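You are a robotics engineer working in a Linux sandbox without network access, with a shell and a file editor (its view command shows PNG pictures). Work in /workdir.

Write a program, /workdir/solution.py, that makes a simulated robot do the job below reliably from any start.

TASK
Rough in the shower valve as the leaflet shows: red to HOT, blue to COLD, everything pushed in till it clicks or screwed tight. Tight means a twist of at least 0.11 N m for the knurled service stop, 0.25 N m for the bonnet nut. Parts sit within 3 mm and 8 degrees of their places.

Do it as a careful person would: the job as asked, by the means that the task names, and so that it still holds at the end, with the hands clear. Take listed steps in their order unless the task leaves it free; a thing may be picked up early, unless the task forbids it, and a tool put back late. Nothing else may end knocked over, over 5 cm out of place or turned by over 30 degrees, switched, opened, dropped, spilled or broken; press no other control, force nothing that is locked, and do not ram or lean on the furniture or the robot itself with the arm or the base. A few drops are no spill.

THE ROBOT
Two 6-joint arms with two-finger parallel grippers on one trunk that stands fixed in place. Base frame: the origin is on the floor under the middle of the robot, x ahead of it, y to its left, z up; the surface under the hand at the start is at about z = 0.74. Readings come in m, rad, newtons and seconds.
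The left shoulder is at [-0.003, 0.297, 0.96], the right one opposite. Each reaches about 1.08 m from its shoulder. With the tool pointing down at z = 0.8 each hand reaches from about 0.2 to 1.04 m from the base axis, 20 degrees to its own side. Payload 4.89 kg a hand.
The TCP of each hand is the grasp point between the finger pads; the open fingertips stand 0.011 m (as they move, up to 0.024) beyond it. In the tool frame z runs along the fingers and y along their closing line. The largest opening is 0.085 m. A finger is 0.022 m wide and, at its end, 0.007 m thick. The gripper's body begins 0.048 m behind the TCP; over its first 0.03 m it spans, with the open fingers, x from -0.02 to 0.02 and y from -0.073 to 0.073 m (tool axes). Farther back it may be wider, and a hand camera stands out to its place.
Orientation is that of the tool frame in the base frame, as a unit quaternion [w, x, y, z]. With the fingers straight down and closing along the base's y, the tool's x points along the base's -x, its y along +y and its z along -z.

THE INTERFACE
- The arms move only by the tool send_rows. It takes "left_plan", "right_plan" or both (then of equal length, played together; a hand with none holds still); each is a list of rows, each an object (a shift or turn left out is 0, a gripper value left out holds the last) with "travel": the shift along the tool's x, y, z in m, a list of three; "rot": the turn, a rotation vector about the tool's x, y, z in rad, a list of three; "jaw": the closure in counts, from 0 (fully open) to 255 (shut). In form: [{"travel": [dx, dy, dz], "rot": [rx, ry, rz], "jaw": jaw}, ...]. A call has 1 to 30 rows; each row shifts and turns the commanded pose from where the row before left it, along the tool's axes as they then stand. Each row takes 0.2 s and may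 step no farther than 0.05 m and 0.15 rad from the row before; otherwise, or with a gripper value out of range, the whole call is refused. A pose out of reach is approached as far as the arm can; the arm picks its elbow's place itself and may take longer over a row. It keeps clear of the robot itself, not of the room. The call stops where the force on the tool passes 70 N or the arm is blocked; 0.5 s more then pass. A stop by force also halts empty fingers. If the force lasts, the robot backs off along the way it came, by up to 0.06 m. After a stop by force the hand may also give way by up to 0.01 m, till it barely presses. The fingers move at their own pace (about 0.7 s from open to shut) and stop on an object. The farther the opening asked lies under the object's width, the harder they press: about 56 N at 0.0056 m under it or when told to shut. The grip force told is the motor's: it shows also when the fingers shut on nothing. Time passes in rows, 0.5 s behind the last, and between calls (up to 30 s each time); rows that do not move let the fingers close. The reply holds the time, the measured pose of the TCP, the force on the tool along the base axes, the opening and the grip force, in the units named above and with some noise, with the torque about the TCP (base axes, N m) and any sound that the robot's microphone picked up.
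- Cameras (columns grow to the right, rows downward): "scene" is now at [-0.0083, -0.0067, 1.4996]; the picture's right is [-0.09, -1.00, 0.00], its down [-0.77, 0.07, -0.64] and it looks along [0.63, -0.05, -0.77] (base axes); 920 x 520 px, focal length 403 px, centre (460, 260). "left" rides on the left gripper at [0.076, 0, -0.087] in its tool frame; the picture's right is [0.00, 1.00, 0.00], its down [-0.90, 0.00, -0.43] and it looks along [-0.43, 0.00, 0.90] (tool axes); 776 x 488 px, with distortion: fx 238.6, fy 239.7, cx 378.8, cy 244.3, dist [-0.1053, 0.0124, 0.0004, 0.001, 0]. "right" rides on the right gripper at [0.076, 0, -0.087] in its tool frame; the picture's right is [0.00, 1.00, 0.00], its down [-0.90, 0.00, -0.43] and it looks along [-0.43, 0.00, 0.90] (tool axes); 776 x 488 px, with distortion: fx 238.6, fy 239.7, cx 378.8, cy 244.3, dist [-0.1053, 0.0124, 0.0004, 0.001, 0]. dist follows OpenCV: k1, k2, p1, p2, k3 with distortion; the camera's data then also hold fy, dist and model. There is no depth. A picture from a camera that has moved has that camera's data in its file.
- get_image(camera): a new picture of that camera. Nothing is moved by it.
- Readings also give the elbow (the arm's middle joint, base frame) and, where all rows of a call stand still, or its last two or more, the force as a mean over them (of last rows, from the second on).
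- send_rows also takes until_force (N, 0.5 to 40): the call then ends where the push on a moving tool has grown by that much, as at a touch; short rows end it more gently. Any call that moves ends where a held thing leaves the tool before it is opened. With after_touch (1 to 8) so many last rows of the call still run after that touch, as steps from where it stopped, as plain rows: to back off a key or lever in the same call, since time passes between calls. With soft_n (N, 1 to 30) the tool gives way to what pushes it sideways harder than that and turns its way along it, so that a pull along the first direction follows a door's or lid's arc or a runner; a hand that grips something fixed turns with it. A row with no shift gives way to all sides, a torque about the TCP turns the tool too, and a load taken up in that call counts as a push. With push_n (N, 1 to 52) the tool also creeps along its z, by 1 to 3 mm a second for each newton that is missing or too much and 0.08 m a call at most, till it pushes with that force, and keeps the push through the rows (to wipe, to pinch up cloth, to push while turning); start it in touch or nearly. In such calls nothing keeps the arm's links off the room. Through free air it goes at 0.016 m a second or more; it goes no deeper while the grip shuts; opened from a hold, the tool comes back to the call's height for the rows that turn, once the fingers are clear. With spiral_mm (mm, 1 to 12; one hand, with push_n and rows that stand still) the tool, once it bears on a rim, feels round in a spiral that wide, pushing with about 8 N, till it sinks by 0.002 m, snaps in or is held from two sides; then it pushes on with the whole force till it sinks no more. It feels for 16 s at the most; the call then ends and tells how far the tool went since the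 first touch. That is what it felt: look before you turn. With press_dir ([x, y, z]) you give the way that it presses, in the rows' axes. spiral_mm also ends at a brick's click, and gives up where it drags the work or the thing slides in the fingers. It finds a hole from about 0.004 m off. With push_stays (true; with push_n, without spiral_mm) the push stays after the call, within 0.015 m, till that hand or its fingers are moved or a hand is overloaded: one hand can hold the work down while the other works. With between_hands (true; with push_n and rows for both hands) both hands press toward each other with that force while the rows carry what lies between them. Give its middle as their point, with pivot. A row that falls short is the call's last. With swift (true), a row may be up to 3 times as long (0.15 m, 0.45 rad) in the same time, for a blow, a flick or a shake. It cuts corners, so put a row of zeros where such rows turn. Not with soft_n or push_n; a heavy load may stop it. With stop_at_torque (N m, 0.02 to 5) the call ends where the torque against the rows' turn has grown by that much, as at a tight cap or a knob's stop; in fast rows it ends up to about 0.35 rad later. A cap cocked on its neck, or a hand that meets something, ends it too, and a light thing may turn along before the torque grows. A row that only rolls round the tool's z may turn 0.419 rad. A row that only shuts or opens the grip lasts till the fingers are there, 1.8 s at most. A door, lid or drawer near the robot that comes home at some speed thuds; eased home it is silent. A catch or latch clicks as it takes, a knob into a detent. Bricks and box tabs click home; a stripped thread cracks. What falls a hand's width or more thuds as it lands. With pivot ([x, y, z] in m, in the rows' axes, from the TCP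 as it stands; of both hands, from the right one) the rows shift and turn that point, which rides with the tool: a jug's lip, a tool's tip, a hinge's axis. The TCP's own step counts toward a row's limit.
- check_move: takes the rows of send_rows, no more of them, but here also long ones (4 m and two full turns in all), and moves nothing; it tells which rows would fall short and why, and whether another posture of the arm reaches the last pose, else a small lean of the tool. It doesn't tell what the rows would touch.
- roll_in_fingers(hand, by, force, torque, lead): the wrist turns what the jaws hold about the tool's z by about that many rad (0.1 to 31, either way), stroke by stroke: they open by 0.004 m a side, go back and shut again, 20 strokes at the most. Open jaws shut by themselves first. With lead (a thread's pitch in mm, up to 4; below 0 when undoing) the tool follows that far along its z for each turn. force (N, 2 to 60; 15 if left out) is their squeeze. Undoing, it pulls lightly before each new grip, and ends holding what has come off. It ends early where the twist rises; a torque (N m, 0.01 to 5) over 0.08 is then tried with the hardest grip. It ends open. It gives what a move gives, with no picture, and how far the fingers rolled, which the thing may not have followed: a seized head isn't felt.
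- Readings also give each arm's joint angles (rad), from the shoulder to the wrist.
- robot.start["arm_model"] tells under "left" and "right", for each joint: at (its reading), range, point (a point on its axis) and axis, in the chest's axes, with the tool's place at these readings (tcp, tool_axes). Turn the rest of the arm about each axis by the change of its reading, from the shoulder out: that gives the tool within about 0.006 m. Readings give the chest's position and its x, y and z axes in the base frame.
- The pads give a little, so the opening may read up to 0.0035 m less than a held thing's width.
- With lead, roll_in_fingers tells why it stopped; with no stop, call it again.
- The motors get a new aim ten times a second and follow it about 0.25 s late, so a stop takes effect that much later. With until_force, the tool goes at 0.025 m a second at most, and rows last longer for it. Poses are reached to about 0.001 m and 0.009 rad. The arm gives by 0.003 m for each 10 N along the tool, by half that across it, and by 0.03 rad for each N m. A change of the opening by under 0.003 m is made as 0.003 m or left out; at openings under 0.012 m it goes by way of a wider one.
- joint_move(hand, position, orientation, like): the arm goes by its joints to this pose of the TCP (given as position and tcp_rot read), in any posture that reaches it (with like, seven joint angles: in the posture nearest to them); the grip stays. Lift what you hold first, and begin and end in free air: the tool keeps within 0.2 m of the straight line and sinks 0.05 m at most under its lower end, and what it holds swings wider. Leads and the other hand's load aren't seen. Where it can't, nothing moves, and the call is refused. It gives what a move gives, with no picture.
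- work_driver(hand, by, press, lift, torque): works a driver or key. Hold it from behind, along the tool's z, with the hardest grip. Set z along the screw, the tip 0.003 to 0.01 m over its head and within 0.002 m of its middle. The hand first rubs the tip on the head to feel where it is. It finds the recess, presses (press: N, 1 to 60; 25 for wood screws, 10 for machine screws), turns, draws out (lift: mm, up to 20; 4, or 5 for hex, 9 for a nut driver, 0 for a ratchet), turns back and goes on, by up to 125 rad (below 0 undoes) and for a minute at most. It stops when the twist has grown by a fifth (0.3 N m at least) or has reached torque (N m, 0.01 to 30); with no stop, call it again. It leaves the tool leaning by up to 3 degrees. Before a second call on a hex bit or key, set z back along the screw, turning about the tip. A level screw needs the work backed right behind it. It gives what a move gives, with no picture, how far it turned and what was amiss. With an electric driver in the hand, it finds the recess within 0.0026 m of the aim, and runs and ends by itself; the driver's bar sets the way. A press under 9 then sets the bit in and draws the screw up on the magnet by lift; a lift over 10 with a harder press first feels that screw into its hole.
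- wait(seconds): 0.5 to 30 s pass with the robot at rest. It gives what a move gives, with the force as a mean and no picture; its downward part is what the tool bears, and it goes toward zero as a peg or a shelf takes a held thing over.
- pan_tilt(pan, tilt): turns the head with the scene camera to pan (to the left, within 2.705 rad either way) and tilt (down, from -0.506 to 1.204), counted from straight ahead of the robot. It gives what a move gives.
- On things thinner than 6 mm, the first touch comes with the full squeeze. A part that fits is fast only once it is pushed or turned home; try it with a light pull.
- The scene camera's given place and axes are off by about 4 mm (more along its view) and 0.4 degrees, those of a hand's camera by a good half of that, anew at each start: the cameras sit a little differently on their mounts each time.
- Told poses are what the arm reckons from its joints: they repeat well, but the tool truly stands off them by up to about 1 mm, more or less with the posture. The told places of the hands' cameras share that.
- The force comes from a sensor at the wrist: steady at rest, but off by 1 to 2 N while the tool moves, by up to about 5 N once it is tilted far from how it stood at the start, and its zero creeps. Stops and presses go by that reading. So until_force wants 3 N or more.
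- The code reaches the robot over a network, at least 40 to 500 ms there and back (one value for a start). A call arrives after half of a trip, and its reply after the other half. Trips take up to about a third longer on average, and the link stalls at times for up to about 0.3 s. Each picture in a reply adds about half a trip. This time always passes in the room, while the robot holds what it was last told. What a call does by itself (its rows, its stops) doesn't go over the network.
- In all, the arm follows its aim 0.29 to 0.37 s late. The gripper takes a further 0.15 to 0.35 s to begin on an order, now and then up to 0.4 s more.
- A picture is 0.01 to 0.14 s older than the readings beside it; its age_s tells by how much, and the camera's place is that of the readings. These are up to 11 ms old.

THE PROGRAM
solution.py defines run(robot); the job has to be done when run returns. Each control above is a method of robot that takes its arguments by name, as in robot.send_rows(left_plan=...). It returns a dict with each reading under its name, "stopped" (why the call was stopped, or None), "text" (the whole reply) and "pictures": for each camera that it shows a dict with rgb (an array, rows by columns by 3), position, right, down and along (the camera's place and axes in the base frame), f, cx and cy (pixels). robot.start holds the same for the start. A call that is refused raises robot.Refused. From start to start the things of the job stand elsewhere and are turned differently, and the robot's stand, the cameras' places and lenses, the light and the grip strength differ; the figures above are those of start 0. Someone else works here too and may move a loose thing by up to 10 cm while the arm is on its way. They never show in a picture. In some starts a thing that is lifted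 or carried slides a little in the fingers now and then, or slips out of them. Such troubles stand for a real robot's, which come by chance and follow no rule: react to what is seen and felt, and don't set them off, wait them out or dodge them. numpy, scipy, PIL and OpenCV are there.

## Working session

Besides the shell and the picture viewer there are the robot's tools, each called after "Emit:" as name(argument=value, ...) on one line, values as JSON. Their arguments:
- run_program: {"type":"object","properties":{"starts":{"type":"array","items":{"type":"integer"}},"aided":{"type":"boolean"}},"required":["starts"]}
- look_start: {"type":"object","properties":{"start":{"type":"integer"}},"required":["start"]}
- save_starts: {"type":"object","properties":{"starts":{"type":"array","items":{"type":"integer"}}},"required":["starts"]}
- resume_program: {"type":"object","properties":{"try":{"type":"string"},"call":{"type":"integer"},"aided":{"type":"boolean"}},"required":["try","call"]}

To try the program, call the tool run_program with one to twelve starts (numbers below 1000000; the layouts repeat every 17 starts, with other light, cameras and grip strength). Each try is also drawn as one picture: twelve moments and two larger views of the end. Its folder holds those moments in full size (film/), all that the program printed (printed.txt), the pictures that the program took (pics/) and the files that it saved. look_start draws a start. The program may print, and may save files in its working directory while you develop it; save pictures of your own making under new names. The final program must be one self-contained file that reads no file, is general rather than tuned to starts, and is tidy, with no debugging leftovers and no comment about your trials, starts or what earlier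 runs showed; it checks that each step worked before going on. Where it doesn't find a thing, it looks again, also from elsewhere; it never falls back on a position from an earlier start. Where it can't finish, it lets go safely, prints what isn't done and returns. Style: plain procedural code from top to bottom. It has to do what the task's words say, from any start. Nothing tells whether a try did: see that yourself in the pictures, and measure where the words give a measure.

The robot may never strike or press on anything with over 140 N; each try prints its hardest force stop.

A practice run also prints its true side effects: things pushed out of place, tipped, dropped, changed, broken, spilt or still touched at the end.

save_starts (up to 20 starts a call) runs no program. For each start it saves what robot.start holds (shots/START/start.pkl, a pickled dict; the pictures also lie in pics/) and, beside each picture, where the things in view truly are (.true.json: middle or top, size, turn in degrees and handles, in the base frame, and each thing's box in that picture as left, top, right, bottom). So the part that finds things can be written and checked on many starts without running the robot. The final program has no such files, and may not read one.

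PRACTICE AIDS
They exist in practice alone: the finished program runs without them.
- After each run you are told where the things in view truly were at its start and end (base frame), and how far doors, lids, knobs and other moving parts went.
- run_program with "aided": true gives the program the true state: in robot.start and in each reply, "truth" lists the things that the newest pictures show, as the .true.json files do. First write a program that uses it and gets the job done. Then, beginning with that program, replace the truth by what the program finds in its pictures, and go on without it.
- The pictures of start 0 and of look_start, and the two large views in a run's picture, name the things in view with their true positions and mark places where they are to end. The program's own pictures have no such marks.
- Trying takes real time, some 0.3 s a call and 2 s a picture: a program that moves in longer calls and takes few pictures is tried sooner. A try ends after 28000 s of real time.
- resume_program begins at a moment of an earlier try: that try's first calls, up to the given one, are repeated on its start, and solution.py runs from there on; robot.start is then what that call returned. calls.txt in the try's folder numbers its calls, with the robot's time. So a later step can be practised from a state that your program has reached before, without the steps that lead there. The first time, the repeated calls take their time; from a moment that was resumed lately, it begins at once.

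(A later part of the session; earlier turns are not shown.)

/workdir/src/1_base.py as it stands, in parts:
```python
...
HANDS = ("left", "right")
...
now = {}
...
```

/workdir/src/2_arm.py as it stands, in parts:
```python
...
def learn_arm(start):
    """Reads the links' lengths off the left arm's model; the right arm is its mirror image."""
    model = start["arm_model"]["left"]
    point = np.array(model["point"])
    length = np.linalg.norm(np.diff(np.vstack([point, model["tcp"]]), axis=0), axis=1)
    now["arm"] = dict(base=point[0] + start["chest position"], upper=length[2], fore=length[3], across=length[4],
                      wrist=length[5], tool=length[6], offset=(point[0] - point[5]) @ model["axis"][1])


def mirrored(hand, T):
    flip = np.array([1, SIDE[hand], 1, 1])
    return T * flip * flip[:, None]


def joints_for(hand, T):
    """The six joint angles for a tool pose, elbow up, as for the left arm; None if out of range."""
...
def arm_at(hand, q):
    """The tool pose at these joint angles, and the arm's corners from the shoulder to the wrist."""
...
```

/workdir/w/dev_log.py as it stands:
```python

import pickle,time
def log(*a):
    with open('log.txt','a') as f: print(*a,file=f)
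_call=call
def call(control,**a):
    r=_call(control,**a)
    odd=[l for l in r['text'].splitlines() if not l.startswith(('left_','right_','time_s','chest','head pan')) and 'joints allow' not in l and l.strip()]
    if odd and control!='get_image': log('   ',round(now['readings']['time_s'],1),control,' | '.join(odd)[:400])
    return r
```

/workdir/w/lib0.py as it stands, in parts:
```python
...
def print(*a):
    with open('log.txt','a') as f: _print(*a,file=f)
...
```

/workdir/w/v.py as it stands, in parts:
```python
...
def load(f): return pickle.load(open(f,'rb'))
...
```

```bash
cd /workdir && python - <<'EOF'
s=open('src/2_arm.py').read()
a=s.index('    point = np.array(model["point"])');b=s.index('\n\ndef mirrored')
s=s[:a]+'''    point, axis = np.array(model["point"]), np.array(model["axis"])
    upper, fore = np.linalg.norm(np.cross(point[3:5] - point[2:4], axis[1]), axis=1)
    now["arm"] = dict(base=point[0] + start["chest position"], upper=upper, fore=fore,
                      offset=(point[0] - point[5]) @ axis[1], wrist=(point[6] - point[5]) @ axis[5],
                      tool=(point[5] - model["tcp"]) @ axis[6])
'''+s[b:]
open('src/2_arm.py','w').write(s)
EOF
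cat > w/t2.py <<'EOF'
import sys,pickle
exec(''.join(open(f'src/{n}.py').read() for n in('1_base','2_arm','3_plan')))
np.set_printoptions(suppress=True,precision=3,linewidth=160)
for n in range(17):
    st=pickle.load(open(f'shots/{n}/start.pkl','rb'));learn_arm(st);now['readings']=st
    e=[]
    for h in HANDS:
        q=joints_for(h,tool(h));r=np.delete(st[h+'_joint angles'],2)
        e.append(np.round(abs(abs(q)-abs(r)).max(),3));e.append(np.round(abs(arm_at(h,q)[0]-tool(h)).max(),5))
    print(n,*e,st['chest position'],np.round(list(now['arm'].values())[1:],4),st['left_position'],st['right_position'])
EOF
python w/t2.py; cat src/1_base.py src/2_arm.py src/3_plan.py w/dev_log.py w/dev_collect.py > solution.py
```

```text
0 0.002 0.0 0.001 0.0 [-0.0001, -0.0001, 0.9599] [0.425 0.392 0.134 0.1   0.242] [0.5607, 0.0128, 1.0613] [0.4965, -0.4737, 1.0723]
1 0.001 0.0 0.001 0.0 [0.0, -0.0001, 0.9601] [0.425 0.392 0.134 0.1   0.242] [0.5431, 0.1381, 1.0458] [0.678, -0.4352, 1.0477]
2 0.0 0.0 0.001 0.0 [-0.0001, 0.0002, 0.9599] [0.425 0.392 0.134 0.1   0.242] [0.5427, 0.1412, 1.0493] [0.4819, -0.286, 1.0954]
3 0.001 0.0 0.002 0.0 [0.0001, 0.0, 0.9599] [0.425 0.392 0.134 0.1   0.242] [0.5185, 0.5727, 1.0279] [0.473, 0.0349, 1.0875]
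4 0.001 0.0 0.001 0.0 [-0.0, 0.0, 0.9601] [0.425 0.392 0.134 0.1   0.242] [0.6563, 0.3007, 1.0473] [0.6785, -0.2839, 1.0627]
5 0.001 0.0 0.001 0.0 [0.0001, 0.0, 0.9599] [0.425 0.392 0.134 0.1   0.242] [0.5405, 0.1505, 1.1129] [0.6757, -0.3683, 1.0642]
6 0.001 0.0 0.001 0.0 [0.0002, 0.0002, 0.9601] [0.425 0.392 0.134 0.1   0.242] [0.5518, 0.0988, 1.1085] [0.5281, -0.3262, 1.0353]
7 0.001 0.0 0.001 0.0 [0.0002, -0.0001, 0.9601] [0.425 0.392 0.134 0.1   0.242] [0.5242, 0.2846, 1.013] [0.5235, -0.201, 1.0142]
8 0.001 0.0 0.001 0.0 [0.0001, 0.0001, 0.96] [0.425 0.392 0.134 0.1   0.242] [0.6014, 0.4959, 1.021] [0.554, -0.0864, 1.0513]
9 0.001 0.0 0.001 0.0 [-0.0001, 0.0, 0.9601] [0.425 0.392 0.134 0.1   0.242] [0.5274, 0.1912, 1.0746] [0.5849, -0.1877, 1.0786]
10 0.001 0.0 0.002 0.0 [0.0002, -0.0, 0.9601] [0.425 0.392 0.134 0.1   0.242] [0.5244, 0.1983, 1.1168] [0.5525, -0.2184, 1.0231]
11 0.001 0.0 0.001 0.0 [0.0, 0.0, 0.96] [0.425 0.392 0.134 0.1   0.242] [0.537, 0.1605, 1.1058] [0.6054, -0.3667, 1.0864]
12 0.001 0.0 0.001 0.0 [-0.0001, -0.0, 0.9601] [0.425 0.392 0.134 0.1   0.242] [0.5157, 0.2196, 1.014] [0.5872, -0.2117, 1.0894]
13 0.002 0.0 0.001 0.0 [0.0, 0.0001, 0.9601] [0.425 0.392 0.134 0.1   0.242] [0.6823, 0.2657, 1.0371] [0.4957, -0.2615, 1.0907]
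14 0.002 0.0 0.001 0.0 [0.0001, 0.0001, 0.96] [0.425 0.392 0.134 0.1   0.242] [0.5762, 0.2751, 1.0992] [0.6002, -0.3334, 1.0836]
15 0.001 0.0 0.002 0.0 [-0.0, 0.0003, 0.9601] [0.425 0.392 0.134 0.1   0.242] [0.5236, 0.2011, 1.0165] [0.655, -0.1916, 1.0345]
16 0.001 0.0 0.002 0.0 [-0.0001, 0.0002, 0.9601] [0.425 0.392 0.134 0.1   0.242] [0.653, 0.2317, 1.0904] [0.4986, -0.2566, 1.0852]
```

Emit:
run_program(starts=[21,22,23,24,25,26,27,28,29,30,31,32], aided=true)

```text
start 21: the program ran to its end; ended at 185 s after 67 calls; force stops 0; side effects: none; picture: runs/013_start21/film.png
truly, at the start (base frame, m): valve cartridge middle [0.92, 0.056, 0.78], turned -16.0 degrees; red supply tail middle [0.881, 0.187, 0.748], turned 129.0 degrees; red test cap middle [0.798, 0.112, 0.752], turned 155.0 degrees; knurled service stop middle [0.61, -0.109, 0.751], turned -57.0 degrees; blue supply tail middle [0.534, -0.122, 0.748], turned -43.0 degrees; blue test cap middle [0.498, -0.096, 0.752], turned -67.0 degrees; knurled service stop middle [0.628, -0.013, 0.751], turned 39.0 degrees; copper riser middle [0.493, -0.244, 0.748], turned 21.0 degrees; blanking plug middle [0.546, -0.027, 0.752], turned -136.0 degrees; bonnet nut middle [0.576, 0.029, 0.748], turned -42.0 degrees; limit ring middle [0.845, -0.153, 0.748], turned -161.0 degrees; plaster guard middle [0.674, 0.08, 0.768], turned -80.0 degrees; drilled block middle [0.668, -0.23, 0.75], turned -135.0 degrees
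truly, at the end (base frame, m): valve cartridge middle [0.92, 0.056, 0.78], turned -16.0 degrees; red supply tail middle [0.881, 0.187, 0.748], turned 129.0 degrees; red test cap middle [0.798, 0.112, 0.752], turned 155.0 degrees; knurled service stop middle [0.61, -0.109, 0.751], turned -57.0 degrees; blue supply tail middle [0.534, -0.122, 0.748], turned -43.0 degrees; blue test cap middle [0.498, -0.096, 0.752], turned -67.0 degrees; knurled service stop middle [0.628, -0.013, 0.751], turned 39.0 degrees; copper riser middle [0.493, -0.244, 0.748], turned 21.0 degrees; blanking plug middle [0.546, -0.027, 0.752], turned -136.0 degrees; bonnet nut middle [0.576, 0.029, 0.748], turned -42.0 degrees; limit ring middle [0.845, -0.153, 0.748], turned -161.0 degrees; plaster guard middle [0.674, 0.08, 0.768], turned -80.0 degrees; drilled block middle [0.668, -0.23, 0.75], turned -135.0 degrees

start 22: the program ran to its end; ended at 230 s after 74 calls; force stops 0; side effects: none; picture: runs/013_start22/film.png
truly, at the start (base frame, m): valve cartridge middle [0.789, -0.275, 0.78], turned 64.0 degrees; red supply tail middle [0.881, 0.134, 0.748], turned 153.0 degrees; red test cap middle [0.802, 0.09, 0.752], turned 138.0 degrees; knurled service stop middle [0.632, -0.162, 0.751], turned -139.0 degrees; blue supply tail middle [0.551, -0.275, 0.748], turned -52.0 degrees; blue test cap middle [0.568, -0.149, 0.752], turned -25.0 degrees; knurled service stop middle [0.865, -0.135, 0.751], turned 116.0 degrees; copper riser middle [0.717, -0.438, 0.748], turned 14.0 degrees; blanking plug middle [0.615, -0.057, 0.752], turned -129.0 degrees; bonnet nut middle [0.717, 0.083, 0.748], turned 114.0 degrees; limit ring middle [0.609, -0.286, 0.748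], turned 125.0 degrees; plaster guard middle [1.057, 0.137, 0.768], turned 169.0 degrees; drilled block middle [0.668, -0.3, 0.75], turned -135.0 degrees
truly, at the end (base frame, m): valve cartridge middle [0.789, -0.275, 0.78], turned 64.0 degrees; red supply tail middle [0.881, 0.134, 0.748], turned 153.0 degrees; red test cap middle [0.802, 0.09, 0.752], turned 138.0 degrees; knurled service stop middle [0.632, -0.162, 0.751], turned -139.0 degrees; blue supply tail middle [0.551, -0.275, 0.748], turned -52.0 degrees; blue test cap middle [0.568, -0.149, 0.752], turned -25.0 degrees; knurled service stop middle [0.865, -0.135, 0.751], turned 116.0 degrees; copper riser middle [0.717, -0.438, 0.748], turned 14.0 degrees; blanking plug middle [0.615, -0.057, 0.752], turned -129.0 degrees; bonnet nut middle [0.717, 0.083, 0.748], turned 114.0 degrees; limit ring middle [0.609, -0.286, 0.748], turned 125.0 degrees; plaster guard middle [1.057, 0.137, 0.768], turned 169.0 degrees; drilled block middle [0.668, -0.3, 0.75], turned -135.0 degrees; leaflet middle [1.002, -0.292, 0.873], turned -128.0 degrees

start 23: the program ran to its end; ended at 178 s after 65 calls; force stops 0; side effects: none; picture: runs/013_start23/film.png
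truly, at the start (base frame, m): valve cartridge middle [0.653, 0.066, 0.78], turned -70.0 degrees; red supply tail middle [0.727, 0.147, 0.748], turned 143.0 degrees; red test cap middle [0.823, 0.16, 0.752], turned 150.0 degrees; knurled service stop middle [0.587, -0.185, 0.751], turned -72.0 degrees; blue supply tail middle [0.588, -0.081, 0.748], turned -18.0 degrees; blue test cap middle [0.433, -0.129, 0.752], turned -18.0 degrees; knurled service stop middle [0.5, -0.231, 0.751], turned 126.0 degrees; copper riser middle [0.595, -0.265, 0.748], turned 47.0 degrees; blanking plug middle [0.569, 0.012, 0.752], turned -143.0 degrees; bonnet nut middle [0.78, -0.141, 0.748], turned -153.0 degrees; limit ring middle [0.914, -0.099, 0.748], turned 114.0 degrees; plaster guard middle [1.032, 0.076, 0.768], turned 152.0 degrees; drilled block middle [0.668, -0.23, 0.75], turned -135.0 degrees; leaflet middle [0.915, -0.31, 0.873], turned -140.0 degrees
truly, at the end (base frame, m): valve cartridge middle [0.653, 0.066, 0.78], turned -70.0 degrees; red supply tail middle [0.727, 0.147, 0.748], turned 143.0 degrees; red test cap middle [0.823, 0.16, 0.752], turned 150.0 degrees; knurled service stop middle [0.587, -0.185, 0.751], turned -72.0 degrees; blue supply tail middle [0.588, -0.081, 0.748], turned -18.0 degrees; blue test cap middle [0.433, -0.129, 0.752], turned -18.0 degrees; knurled service stop middle [0.5, -0.231, 0.751], turned 126.0 degrees; copper riser middle [0.595, -0.265, 0.748], turned 47.0 degrees; blanking plug middle [0.569, 0.012, 0.752], turned -143.0 degrees; bonnet nut middle [0.78, -0.141, 0.748], turned -153.0 degrees; limit ring middle [0.914, -0.099, 0.748], turned 114.0 degrees; plaster guard middle [1.032, 0.076, 0.768], turned 152.0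 degrees; drilled block middle [0.668, -0.23, 0.75], turned -135.0 degrees; leaflet middle [0.915, -0.31, 0.873], turned -140.0 degrees

start 24: the program ran to its end; ended at 180 s after 67 calls; force stops 0; side effects: none; picture: runs/013_start24/film.png
truly, at the start (base frame, m): valve cartridge middle [0.683, 0.289, 0.78], turned 131.0 degrees; red supply tail middle [0.715, 0.228, 0.748], turned 148.0 degrees; red test cap middle [0.834, 0.378, 0.752], turned 166.0 degrees; knurled service stop middle [0.59, -0.014, 0.751], turned 125.0 degrees; blue supply tail middle [0.486, -0.024, 0.748], turned -36.0 degrees; blue test cap middle [0.549, -0.036, 0.752], turned -62.0 degrees; knurled service stop middle [0.658, -0.184, 0.751], turned 156.0 degrees; copper riser middle [0.576, -0.249, 0.748], turned 72.0 degrees; blanking plug middle [0.535, 0.077, 0.752], turned -129.0 degrees; bonnet nut middle [0.6, 0.189, 0.748], turned -27.0 degrees; limit ring middle [0.866, 0.107, 0.748], turned -95.0 degrees; plaster guard middle [0.831, 0.201, 0.768], turned -23.0 degrees; drilled block middle [0.633, -0.124, 0.75], turned -135.0 degrees
truly, at the end (base frame, m): valve cartridge middle [0.683, 0.289, 0.78], turned 131.0 degrees; red supply tail middle [0.715, 0.228, 0.748], turned 148.0 degrees; red test cap middle [0.834, 0.378, 0.752], turned 166.0 degrees; knurled service stop middle [0.59, -0.014, 0.751], turned 125.0 degrees; blue supply tail middle [0.486, -0.024, 0.748], turned -36.0 degrees; blue test cap middle [0.549, -0.036, 0.752], turned -62.0 degrees; knurled service stop middle [0.658, -0.184, 0.751], turned 156.0 degrees; copper riser middle [0.576, -0.249, 0.748], turned 72.0 degrees; blanking plug middle [0.535, 0.077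, 0.752], turned -129.0 degrees; bonnet nut middle [0.6, 0.189, 0.748], turned -27.0 degrees; limit ring middle [0.866, 0.107, 0.748], turned -95.0 degrees; plaster guard middle [0.831, 0.201, 0.768], turned -23.0 degrees; drilled block middle [0.633, -0.124, 0.75], turned -135.0 degrees

start 25: the program ran to its end; ended at 176 s after 65 calls; force stops 0; side effects: none; picture: runs/013_start25/film.png
truly, at the start (base frame, m): valve cartridge middle [0.879, 0.41, 0.78], turned 77.0 degrees; red supply tail middle [0.856, 0.299, 0.748], turned 108.0 degrees; red test cap middle [0.725, 0.394, 0.752], turned 96.0 degrees; knurled service stop middle [0.576, 0.206, 0.751], turned -123.0 degrees; blue supply tail middle [0.435, 0.019, 0.748], turned -45.0 degrees; blue test cap middle [0.368, 0.021, 0.752], turned -22.0 degrees; knurled service stop middle [0.541, 0.039, 0.751], turned 21.0 degrees; copper riser middle [0.517, -0.195, 0.748], turned 76.0 degrees; blanking plug middle [0.523, 0.148, 0.752], turned -135.0 degrees; bonnet nut middle [0.767, 0.059, 0.748], turned -123.0 degrees; limit ring middle [0.7, 0.032, 0.748], turned -167.0 degrees; plaster guard middle [0.976, 0.158, 0.768], turned 21.0 degrees; drilled block middle [0.598, -0.088, 0.75], turned -135.0 degrees; leaflet middle [0.82, -0.123, 0.873], turned -134.0 degrees
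truly, at the end (base frame, m): valve cartridge middle [0.879, 0.41, 0.78], turned 77.0 degrees; red supply tail middle [0.856, 0.299, 0.748], turned 108.0 degrees; red test cap middle [0.725, 0.394, 0.752], turned 96.0 degrees; knurled service stop middle [0.576, 0.206, 0.751], turned -123.0 degrees; blue supply tail middle [0.435, 0.019, 0.748], turned -45.0 degrees; blue test cap middle [0.368, 0.021, 0.752], turned -22.0 degrees; knurled service stop middle [0.541, 0.039, 0.751], turned 21.0 degrees; copper riser middle [0.517, -0.195, 0.748], turned 76.0 degrees; blanking plug middle [0.523, 0.148, 0.752], turned -135.0 degrees; bonnet nut middle [0.767, 0.059, 0.748], turned -123.0 degrees; limit ring middle [0.7, 0.032, 0.748], turned -167.0 degrees; plaster guard middle [0.976, 0.158, 0.768], turned 21.0 degrees; drilled block middle [0.598, -0.088, 0.75], turned -135.0 degrees; leaflet middle [0.82, -0.123, 0.873], turned -134.0 degrees

start 26: the program ran to its end; ended at 173 s after 62 calls; force stops 0; side effects: none; picture: runs/013_start26/film.png
truly, at the start (base frame, m): valve cartridge middle [0.9, 0.362, 0.78], turned -102.0 degrees; red supply tail middle [0.748, 0.15, 0.748], turned 124.0 degrees; red test cap middle [0.887, 0.217, 0.752], turned 139.0 degrees; knurled service stop middle [0.734, -0.157, 0.751], turned 169.0 degrees; blue supply tail middle [0.503, -0.15, 0.748], turned -65.0 degrees; blue test cap middle [0.483, -0.063, 0.752], turned -43.0 degrees; knurled service stop middle [0.435, -0.23, 0.751], turned -68.0 degrees; copper riser middle [0.572, -0.288, 0.748], turned 47.0 degrees; blanking plug middle [0.631, -0.105, 0.752], turned -168.0 degrees; bonnet nut middle [0.888, 0.048, 0.748], turned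 -16.0 degrees; limit ring middle [0.604, -0.173, 0.748], turned -77.0 degrees; plaster guard middle [1.065, 0.094, 0.768], turned -88.0 degrees; drilled block middle [0.668, -0.23, 0.75], turned -135.0 degrees; leaflet middle [0.883, -0.272, 0.873], turned -134.0 degrees
truly, at the end (base frame, m): valve cartridge middle [0.9, 0.362, 0.78], turned -102.0 degrees; red supply tail middle [0.748, 0.15, 0.748], turned 124.0 degrees; red test cap middle [0.887, 0.217, 0.752], turned 139.0 degrees; knurled service stop middle [0.734, -0.157, 0.751], turned 169.0 degrees; blue supply tail middle [0.503, -0.15, 0.748], turned -65.0 degrees; blue test cap middle [0.483, -0.063, 0.752], turned -43.0 degrees; knurled service stop middle [0.435, -0.23, 0.751], turned -68.0 degrees; copper riser middle [0.572, -0.288, 0.748], turned 47.0 degrees; blanking plug middle [0.631, -0.105, 0.752], turned -168.0 degrees; bonnet nut middle [0.888, 0.048, 0.748], turned -16.0 degrees; limit ring middle [0.604, -0.173, 0.748], turned -77.0 degrees; plaster guard middle [1.065, 0.094, 0.768], turned -88.0 degrees; drilled block middle [0.668, -0.23, 0.75], turned -135.0 degrees; leaflet middle [0.883, -0.272, 0.873], turned -134.0 degrees

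start 27: the program ran to its end; ended at 215 s after 73 calls; force stops 0; side effects: none; picture: runs/013_start27/film.png
truly, at the start (base frame, m): valve cartridge middle [0.617, 0.002, 0.78], turned 99.0 degrees; red supply tail middle [0.938, 0.03, 0.748], turned 155.0 degrees; red test cap middle [0.809, 0.092, 0.752], turned 145.0 degrees; knurled service stop middle [0.542, -0.057, 0.751], turned -60.0 degrees; blue supply tail middle [0.542, -0.141, 0.748], turned -51.0 degrees; blue test cap middle [0.451, -0.178, 0.752], turned -59.0 degrees; knurled service stop middle [0.618, -0.08, 0.751], turned 84.0 degrees; copper riser middle [0.745, -0.395, 0.748], turned 64.0 degrees; blanking plug middle [0.595, -0.235, 0.752], turned -165.0 degrees; bonnet nut middle [1.042, 0.173, 0.748], turned -104.0 degrees; limit ring middle [0.61, -0.155, 0.748], turned 79.0 degrees; plaster guard middle [0.906, 0.245, 0.768], turned -159.0 degrees; drilled block middle [0.668, -0.3, 0.75], turned -135.0 degrees
truly, at the end (base frame, m): valve cartridge middle [0.617, 0.002, 0.78], turned 99.0 degrees; red supply tail middle [0.938, 0.03, 0.748], turned 155.0 degrees; red test cap middle [0.809, 0.092, 0.752], turned 145.0 degrees; knurled service stop middle [0.542, -0.057, 0.751], turned -60.0 degrees; blue supply tail middle [0.542, -0.141, 0.748], turned -51.0 degrees; blue test cap middle [0.451, -0.178, 0.752], turned -59.0 degrees; knurled service stop middle [0.618, -0.08, 0.751], turned 84.0 degrees; copper riser middle [0.745, -0.395, 0.748], turned 64.0 degrees; blanking plug middle [0.595, -0.235, 0.752], turned -165.0 degrees; bonnet nut middle [1.042, 0.173, 0.748], turned -104.0 degrees; limit ring middle [0.61, -0.155, 0.748],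 turned 79.0 degrees; plaster guard middle [0.906, 0.245, 0.768], turned -159.0 degrees; drilled block middle [0.668, -0.3, 0.75], turned -135.0 degrees; leaflet middle [0.957, -0.164, 0.873], turned -137.0 degrees

start 28: the program ran to its end; ended at 205 s after 71 calls; force stops 0; side effects: none; picture: runs/013_start28/film.png
truly, at the start (base frame, m): valve cartridge middle [0.937, 0.279, 0.78], turned 57.0 degrees; red supply tail middle [0.774, 0.089, 0.748], turned 156.0 degrees; red test cap middle [0.917, 0.216, 0.752], turned 161.0 degrees; knurled service stop middle [0.717, -0.452, 0.751], turned -132.0 degrees; blue supply tail middle [0.549, -0.062, 0.748], turned -50.0 degrees; blue test cap middle [0.474, -0.184, 0.752], turned -26.0 degrees; knurled service stop middle [0.638, 0.014, 0.751], turned -21.0 degrees; copper riser middle [0.562, -0.292, 0.748], turned 21.0 degrees; blanking plug middle [0.639, -0.149, 0.752], turned -143.0 degrees; bonnet nut middle [0.937, -0.064, 0.748], turned 79.0 degrees; limit ring middle [0.841, 0.14, 0.748], turned 73.0 degrees; plaster guard middle [1.05, 0.096, 0.768], turned 114.0 degrees; drilled block middle [0.704, -0.265, 0.75], turned -135.0 degrees
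truly, at the end (base frame, m): valve cartridge middle [0.937, 0.279, 0.78], turned 57.0 degrees; red supply tail middle [0.774, 0.089, 0.748], turned 156.0 degrees; red test cap middle [0.917, 0.216, 0.752], turned 161.0 degrees; knurled service stop middle [0.717, -0.452, 0.751], turned -132.0 degrees; blue supply tail middle [0.549, -0.062, 0.748], turned -50.0 degrees; blue test cap middle [0.474, -0.184, 0.752], turned -26.0 degrees; knurled service stop middle [0.638, 0.014, 0.751], turned -21.0 degrees; copper riser middle [0.562, -0.292, 0.748], turned 21.0 degrees; blanking plug middle [0.639, -0.149, 0.752], turned -143.0 degrees; bonnet nut middle [0.937, -0.064, 0.748], turned 79.0 degrees; limit ring middle [0.841, 0.14, 0.748], turned 73.0 degrees; plaster guard middle [1.05, 0.096, 0.768], turned 114.0 degrees; drilled block middle [0.704, -0.265, 0.75], turned -135.0 degrees

start 29: the program ran to its end; ended at 194 s after 68 calls; force stops 0; side effects: none; picture: runs/013_start29/film.png
truly, at the start (base frame, m): valve cartridge middle [0.688, -0.098, 0.78], turned 100.0 degrees; red supply tail middle [0.862, 0.177, 0.748], turned 105.0 degrees; red test cap middle [0.852, 0.261, 0.752], turned 124.0 degrees; knurled service stop middle [0.869, 0.013, 0.751], turned 134.0 degrees; blue supply tail middle [0.544, -0.076, 0.748], turned -29.0 degrees; blue test cap middle [0.505, -0.014, 0.752], turned -27.0 degrees; knurled service stop middle [0.762, 0.15, 0.751], turned -117.0 degrees; copper riser middle [0.494, -0.178, 0.748], turned 63.0 degrees; blanking plug middle [0.422, 0.033, 0.752], turned -142.0 degrees; bonnet nut middle [0.545, 0.096, 0.748], turned 118.0 degrees; limit ring middle [0.693, 0.216, 0.748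], turned 148.0 degrees; plaster guard middle [1.0, 0.072, 0.768], turned 117.0 degrees; leaflet middle [0.816, -0.27, 0.873], turned -131.0 degrees; drilled block middle [0.598, -0.159, 0.75], turned -135.0 degrees
truly, at the end (base frame, m): valve cartridge middle [0.688, -0.098, 0.78], turned 100.0 degrees; red supply tail middle [0.96, 0.154, 0.748], turned -75.0 degrees; red test cap middle [0.852, 0.261, 0.752], turned 124.0 degrees; knurled service stop middle [0.869, 0.013, 0.751], turned 134.0 degrees; blue supply tail middle [0.544, -0.076, 0.748], turned -29.0 degrees; blue test cap middle [0.505, -0.014, 0.752], turned -27.0 degrees; knurled service stop middle [0.762, 0.15, 0.751], turned -117.0 degrees; copper riser middle [0.494, -0.178, 0.748], turned 63.0 degrees; blanking plug middle [0.422, 0.033, 0.752], turned -142.0 degrees; bonnet nut middle [0.545, 0.096, 0.748], turned 118.0 degrees; limit ring middle [0.693, 0.216, 0.748], turned 148.0 degrees; plaster guard middle [1.0, 0.072, 0.768], turned 117.0 degrees; drilled block middle [0.598, -0.159, 0.75], turned -135.0 degrees; leaflet middle [0.816, -0.27, 0.873], turned -131.0 degrees

start 30: the program ran to its end; ended at 204 s after 72 calls; force stops 0; side effects: none; picture: runs/013_start30/film.png
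truly, at the start (base frame, m): valve cartridge middle [0.845, 0.037, 0.78], turned -3.0 degrees; red supply tail middle [0.756, 0.072, 0.748], turned 130.0 degrees; red test cap middle [0.71, 0.116, 0.752], turned 153.0 degrees; knurled service stop middle [0.559, -0.039, 0.751], turned -168.0 degrees; blue supply tail middle [0.501, -0.212, 0.748], turned -56.0 degrees; blue test cap middle [0.489, -0.113, 0.752], turned -26.0 degrees; knurled service stop middle [0.451, -0.351, 0.751], turned 105.0 degrees; copper riser middle [0.545, -0.451, 0.748], turned 37.0 degrees; blanking plug middle [0.532, -0.266, 0.752], turned -123.0 degrees; bonnet nut middle [0.901, 0.192, 0.748], turned 136.0 degrees; limit ring middle [0.789, 0.003, 0.748], turned -32.0 degrees; plaster guard middle [0.985, -0.019, 0.768], turned -155.0 degrees; drilled block middle [0.633, -0.336, 0.75], turned -135.0 degrees; leaflet middle [0.887, -0.379, 0.873], turned -125.0 degrees
truly, at the end (base frame, m): valve cartridge middle [0.845, 0.037, 0.78], turned -3.0 degrees; red supply tail middle [0.756, 0.072, 0.748], turned 130.0 degrees; red test cap middle [0.71, 0.116, 0.752], turned 153.0 degrees; knurled service stop middle [0.559, -0.039, 0.751], turned -168.0 degrees; blue supply tail middle [0.501, -0.212, 0.748], turned -56.0 degrees; blue test cap middle [0.489, -0.113, 0.752], turned -26.0 degrees; blanking plug middle [0.532, -0.266, 0.752], turned -123.0 degrees; bonnet nut middle [0.901, 0.192, 0.748], turned 136.0 degrees; limit ring middle [0.789, 0.003, 0.748], turned -32.0 degrees; plaster guard middle [0.985, -0.019, 0.768], turned -155.0 degrees; leaflet middle [0.887, -0.379, 0.873], turned -125.0 degrees; thick frame rail middle [1.211, 0.228, 0.771], turned -135.0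 degrees; thick frame rail middle [1.178, 0.26, 0.771], turned -135.0 degrees; louver slat middle [1.145, 0.293, 0.772], turned -135.0 degrees; slat stand middle [1.129, 0.309, 0.751], turned -135.0 degrees; louver slat middle [1.113, 0.325, 0.772], turned -135.0 degrees

start 31: the program ran to its end; ended at 143 s after 61 calls; force stops 0; side effects: none; picture: runs/013_start31/film.png
truly, at the start (base frame, m): valve cartridge middle [0.923, 0.043, 0.78], turned 123.0 degrees; red supply tail middle [0.903, 0.233, 0.748], turned 123.0 degrees; red test cap middle [0.819, 0.226, 0.752], turned 108.0 degrees; knurled service stop middle [0.575, -0.145, 0.751], turned -156.0 degrees; blue supply tail middle [0.58, -0.045, 0.748], turned -63.0 degrees; blue test cap middle [0.637, -0.106, 0.752], turned -77.0 degrees; knurled service stop middle [0.452, -0.168, 0.751], turned -36.0 degrees; copper riser middle [0.563, -0.275, 0.748], turned 57.0 degrees; blanking plug middle [0.683, 0.055, 0.752], turned -116.0 degrees; bonnet nut middle [0.931, 0.16, 0.748], turned -97.0 degrees; limit ring middle [0.61, -0.221, 0.748], turned -168.0 degrees; plaster guard middle [0.743, 0.18, 0.768], turned -54.0 degrees; drilled block middle [0.704, -0.194, 0.75], turned -135.0 degrees; leaflet middle [0.914, -0.308, 0.873], turned -129.0 degrees
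truly, at the end (base frame, m): valve cartridge middle [0.923, 0.043, 0.78], turned 123.0 degrees; red supply tail middle [0.903, 0.233, 0.748], turned 123.0 degrees; red test cap middle [0.819, 0.226, 0.752], turned 108.0 degrees; knurled service stop middle [0.575, -0.145, 0.751], turned -156.0 degrees; blue supply tail middle [0.58, -0.045, 0.748], turned -63.0 degrees; blue test cap middle [0.637, -0.106, 0.752], turned -77.0 degrees; knurled service stop middle [0.452, -0.168, 0.751], turned -36.0 degrees; copper riser middle [0.563, -0.275, 0.748], turned 57.0 degrees; blanking plug middle [0.683, 0.055, 0.752], turned -116.0 degrees; bonnet nut middle [0.931, 0.16, 0.748], turned -97.0 degrees; limit ring middle [0.644, -0.156, 0.748], turned -174.0 degrees; plaster guard middle [0.743, 0.18, 0.768], turned -54.0 degrees; drilled block middle [0.704, -0.194, 0.75], turned -135.0 degrees; leaflet middle [0.914, -0.308, 0.873], turned -129.0 degrees

start 32: the program ran to its end; ended at 172 s after 68 calls; force stops 0; side effects: none; picture: runs/013_start32/film.png
truly, at the start (base frame, m): valve cartridge middle [0.848, 0.095, 0.78], turned -21.0 degrees; red supply tail middle [0.761, 0.124, 0.748], turned 166.0 degrees; red test cap middle [0.8, 0.26, 0.752], turned 158.0 degrees; knurled service stop middle [0.61, -0.019, 0.751], turned 175.0 degrees; blue supply tail middle [0.579, -0.196, 0.748], turned -47.0 degrees; blue test cap middle [0.467, -0.14, 0.752], turned -12.0 degrees; knurled service stop middle [0.536, 0.008, 0.751], turned -17.0 degrees; copper riser middle [0.566, -0.335, 0.748], turned 56.0 degrees; blanking plug middle [0.496, -0.071, 0.752], turned -133.0 degrees; bonnet nut middle [0.665, 0.076, 0.748],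 turned 34.0 degrees; limit ring middle [1.04, 0.092, 0.748], turned -161.0 degrees; plaster guard middle [0.937, 0.019, 0.768], turned -174.0 degrees; drilled block middle [0.633, -0.265, 0.75], turned -135.0 degrees; leaflet middle [0.896, -0.333, 0.873], turned -148.0 degrees
truly, at the end (base frame, m): valve cartridge middle [0.848, 0.095, 0.78], turned -21.0 degrees; red supply tail middle [0.761, 0.124, 0.748], turned 166.0 degrees; red test cap middle [0.8, 0.26, 0.752], turned 158.0 degrees; knurled service stop middle [0.61, -0.019, 0.751], turned 175.0 degrees; blue supply tail middle [0.579, -0.196, 0.748], turned -47.0 degrees; blue test cap middle [0.467, -0.14, 0.752], turned -12.0 degrees; knurled service stop middle [0.536, 0.008, 0.751], turned -17.0 degrees; copper riser middle [0.566, -0.335, 0.748], turned 56.0 degrees; blanking plug middle [0.496, -0.071, 0.752], turned -133.0 degrees; bonnet nut middle [0.665, 0.076, 0.748], turned 34.0 degrees; limit ring middle [1.04, 0.092, 0.748], turned -161.0 degrees; plaster guard middle [0.937, 0.019, 0.768], turned -174.0 degrees; drilled block middle [0.633, -0.265, 0.75], turned -135.0 degrees; leaflet middle [0.896, -0.333, 0.873], turned -148.0 degrees
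```

```bash
cd /workdir; for d in runs/013*; do echo $d $(grep -c valve\ 0 $d/log.txt); grep -E "^   |FAIL|missing" $d/log.txt | cut -c1-330; done; df -h . | tail -1
```

```text
runs/013_start21 8
runs/013_start22 8
runs/013_start23 8
runs/013_start24 8
runs/013_start25 8
runs/013_start26 8
runs/013_start27 8
runs/013_start28 8
runs/013_start29 8
runs/013_start30 8
runs/013_start31 8
runs/013_start32 8
/dev/vda        252G  2.2G   79G   3% /
```

```bash
cd /workdir
cat > w/data.py <<'EOF'
import pickle,glob,cv2,numpy as np
def data(n):
    D=pickle.load(open(sorted(glob.glob(f'/workdir/runs/*_start{n}/data.pkl'))[-1],'rb'))
    for p in D['pics']: p['rgb']=cv2.imdecode(p['rgb'],1)
    return D
def grid(ims,cols,out='/workdir/w/a.png',sc=1):
    if sc!=1: ims=[cv2.resize(i,None,fx=sc,fy=sc,interpolation=cv2.INTER_AREA if sc<1 else cv2.INTER_CUBIC) for i in ims]
    h=max(i.shape[0] for i in ims);w=max(i.shape[1] for i in ims)
    W=np.zeros((h*((len(ims)+cols-1)//cols),w*min(cols,len(ims)),3),np.uint8)
    for i,im in enumerate(ims): W[i//cols*h:i//cols*h+im.shape[0],i%cols*w:i%cols*w+im.shape[1]]=im
    cv2.imwrite(out,W[...,::-1]);print(W.shape)
EOF
cd w && python - <<'EOF'
from data import *
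ims=[]
for n in (20,21,22,24,25,27,29,30):
    D=data(n);ims.append(D['pics'][0]['rgb'])
grid(ims,2,sc=0.75)
EOF
```

```text
(1560, 1380, 3)
```

View /workdir/w/a.png

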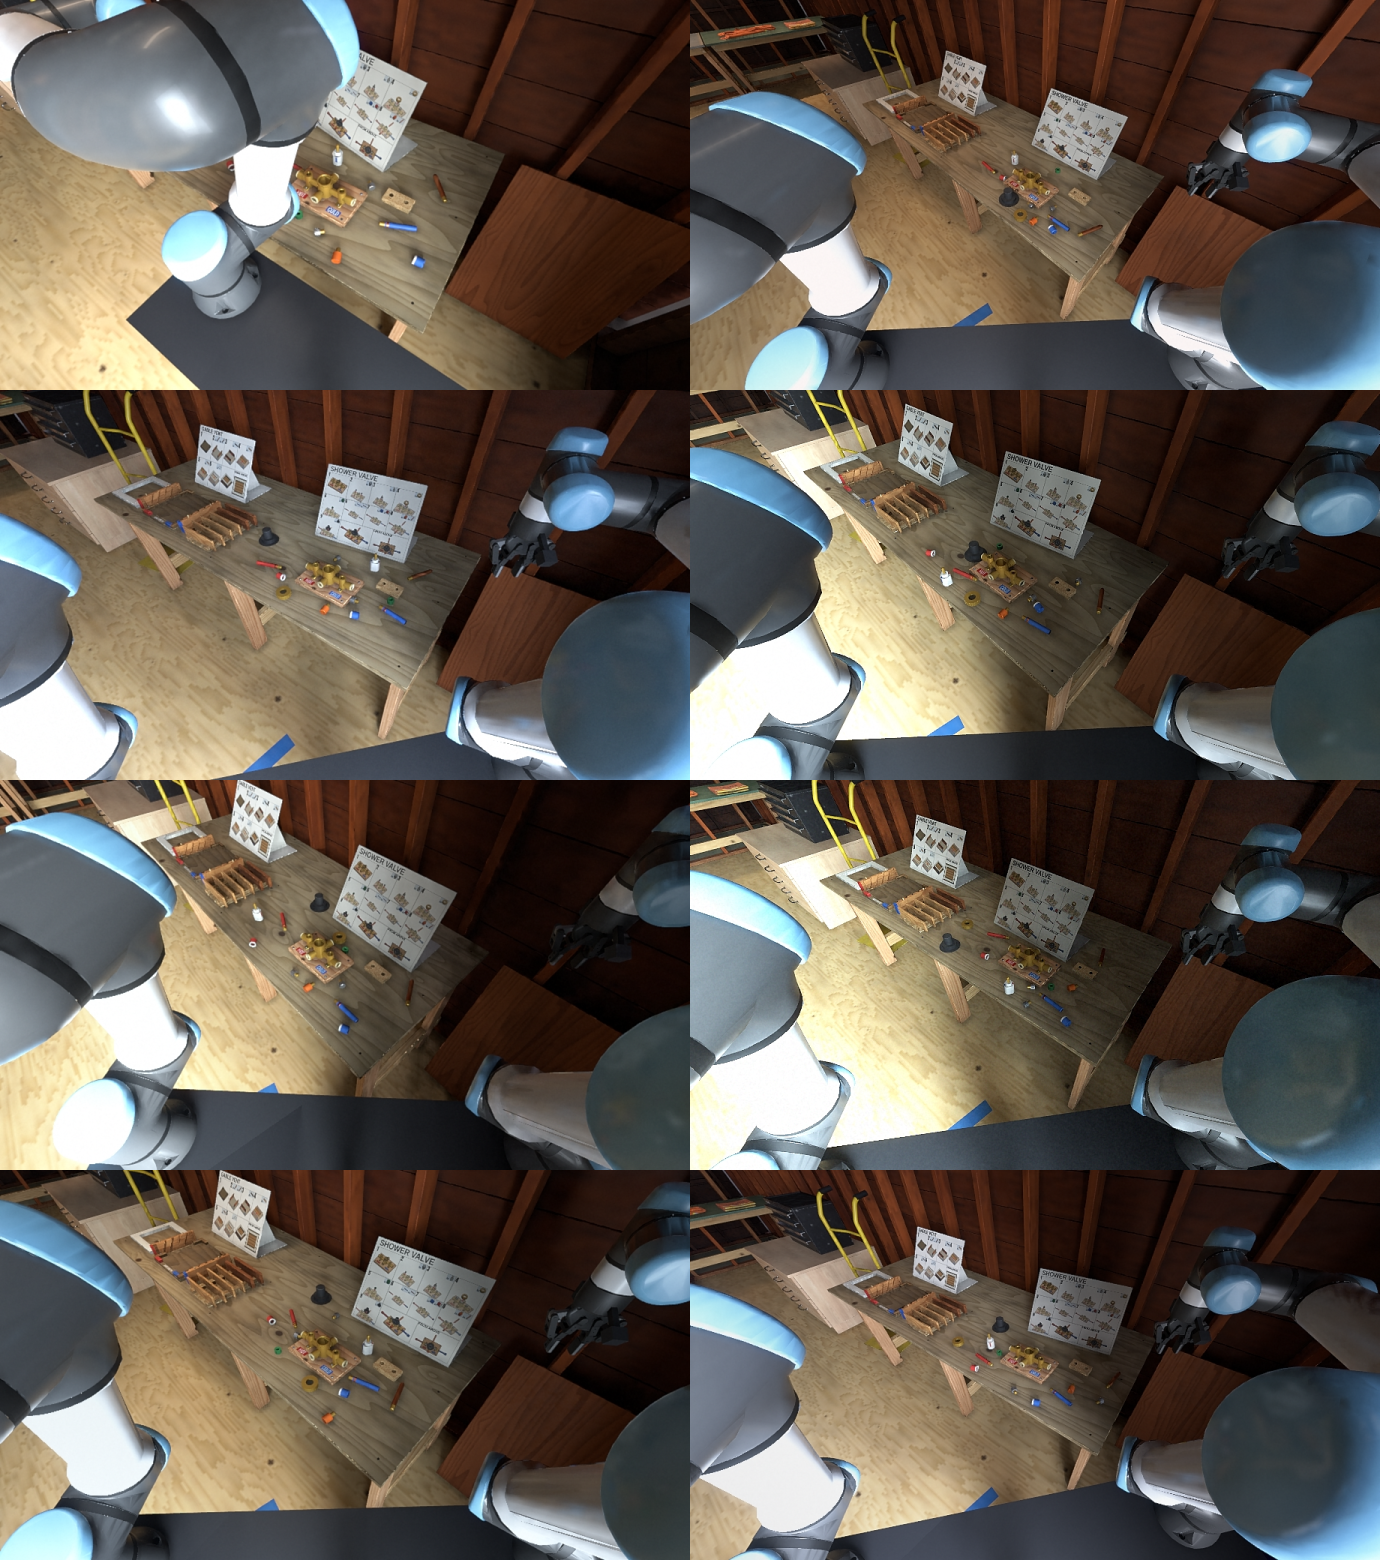

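```bash
cd /workdir/w && python - <<'EOF'
from data import *
ims=[]
for n,k in ((20,1),(21,3),(22,4),(24,2),(25,5),(27,3),(29,0),(30,3),(31,4),(26,1)):
    D=data(n);ims.append([p for p in D['pics'] if p['tag']=='survey'][k]['rgb'][:300])
grid(ims,2)
EOF
```

```text
(1500, 1552, 3)
```

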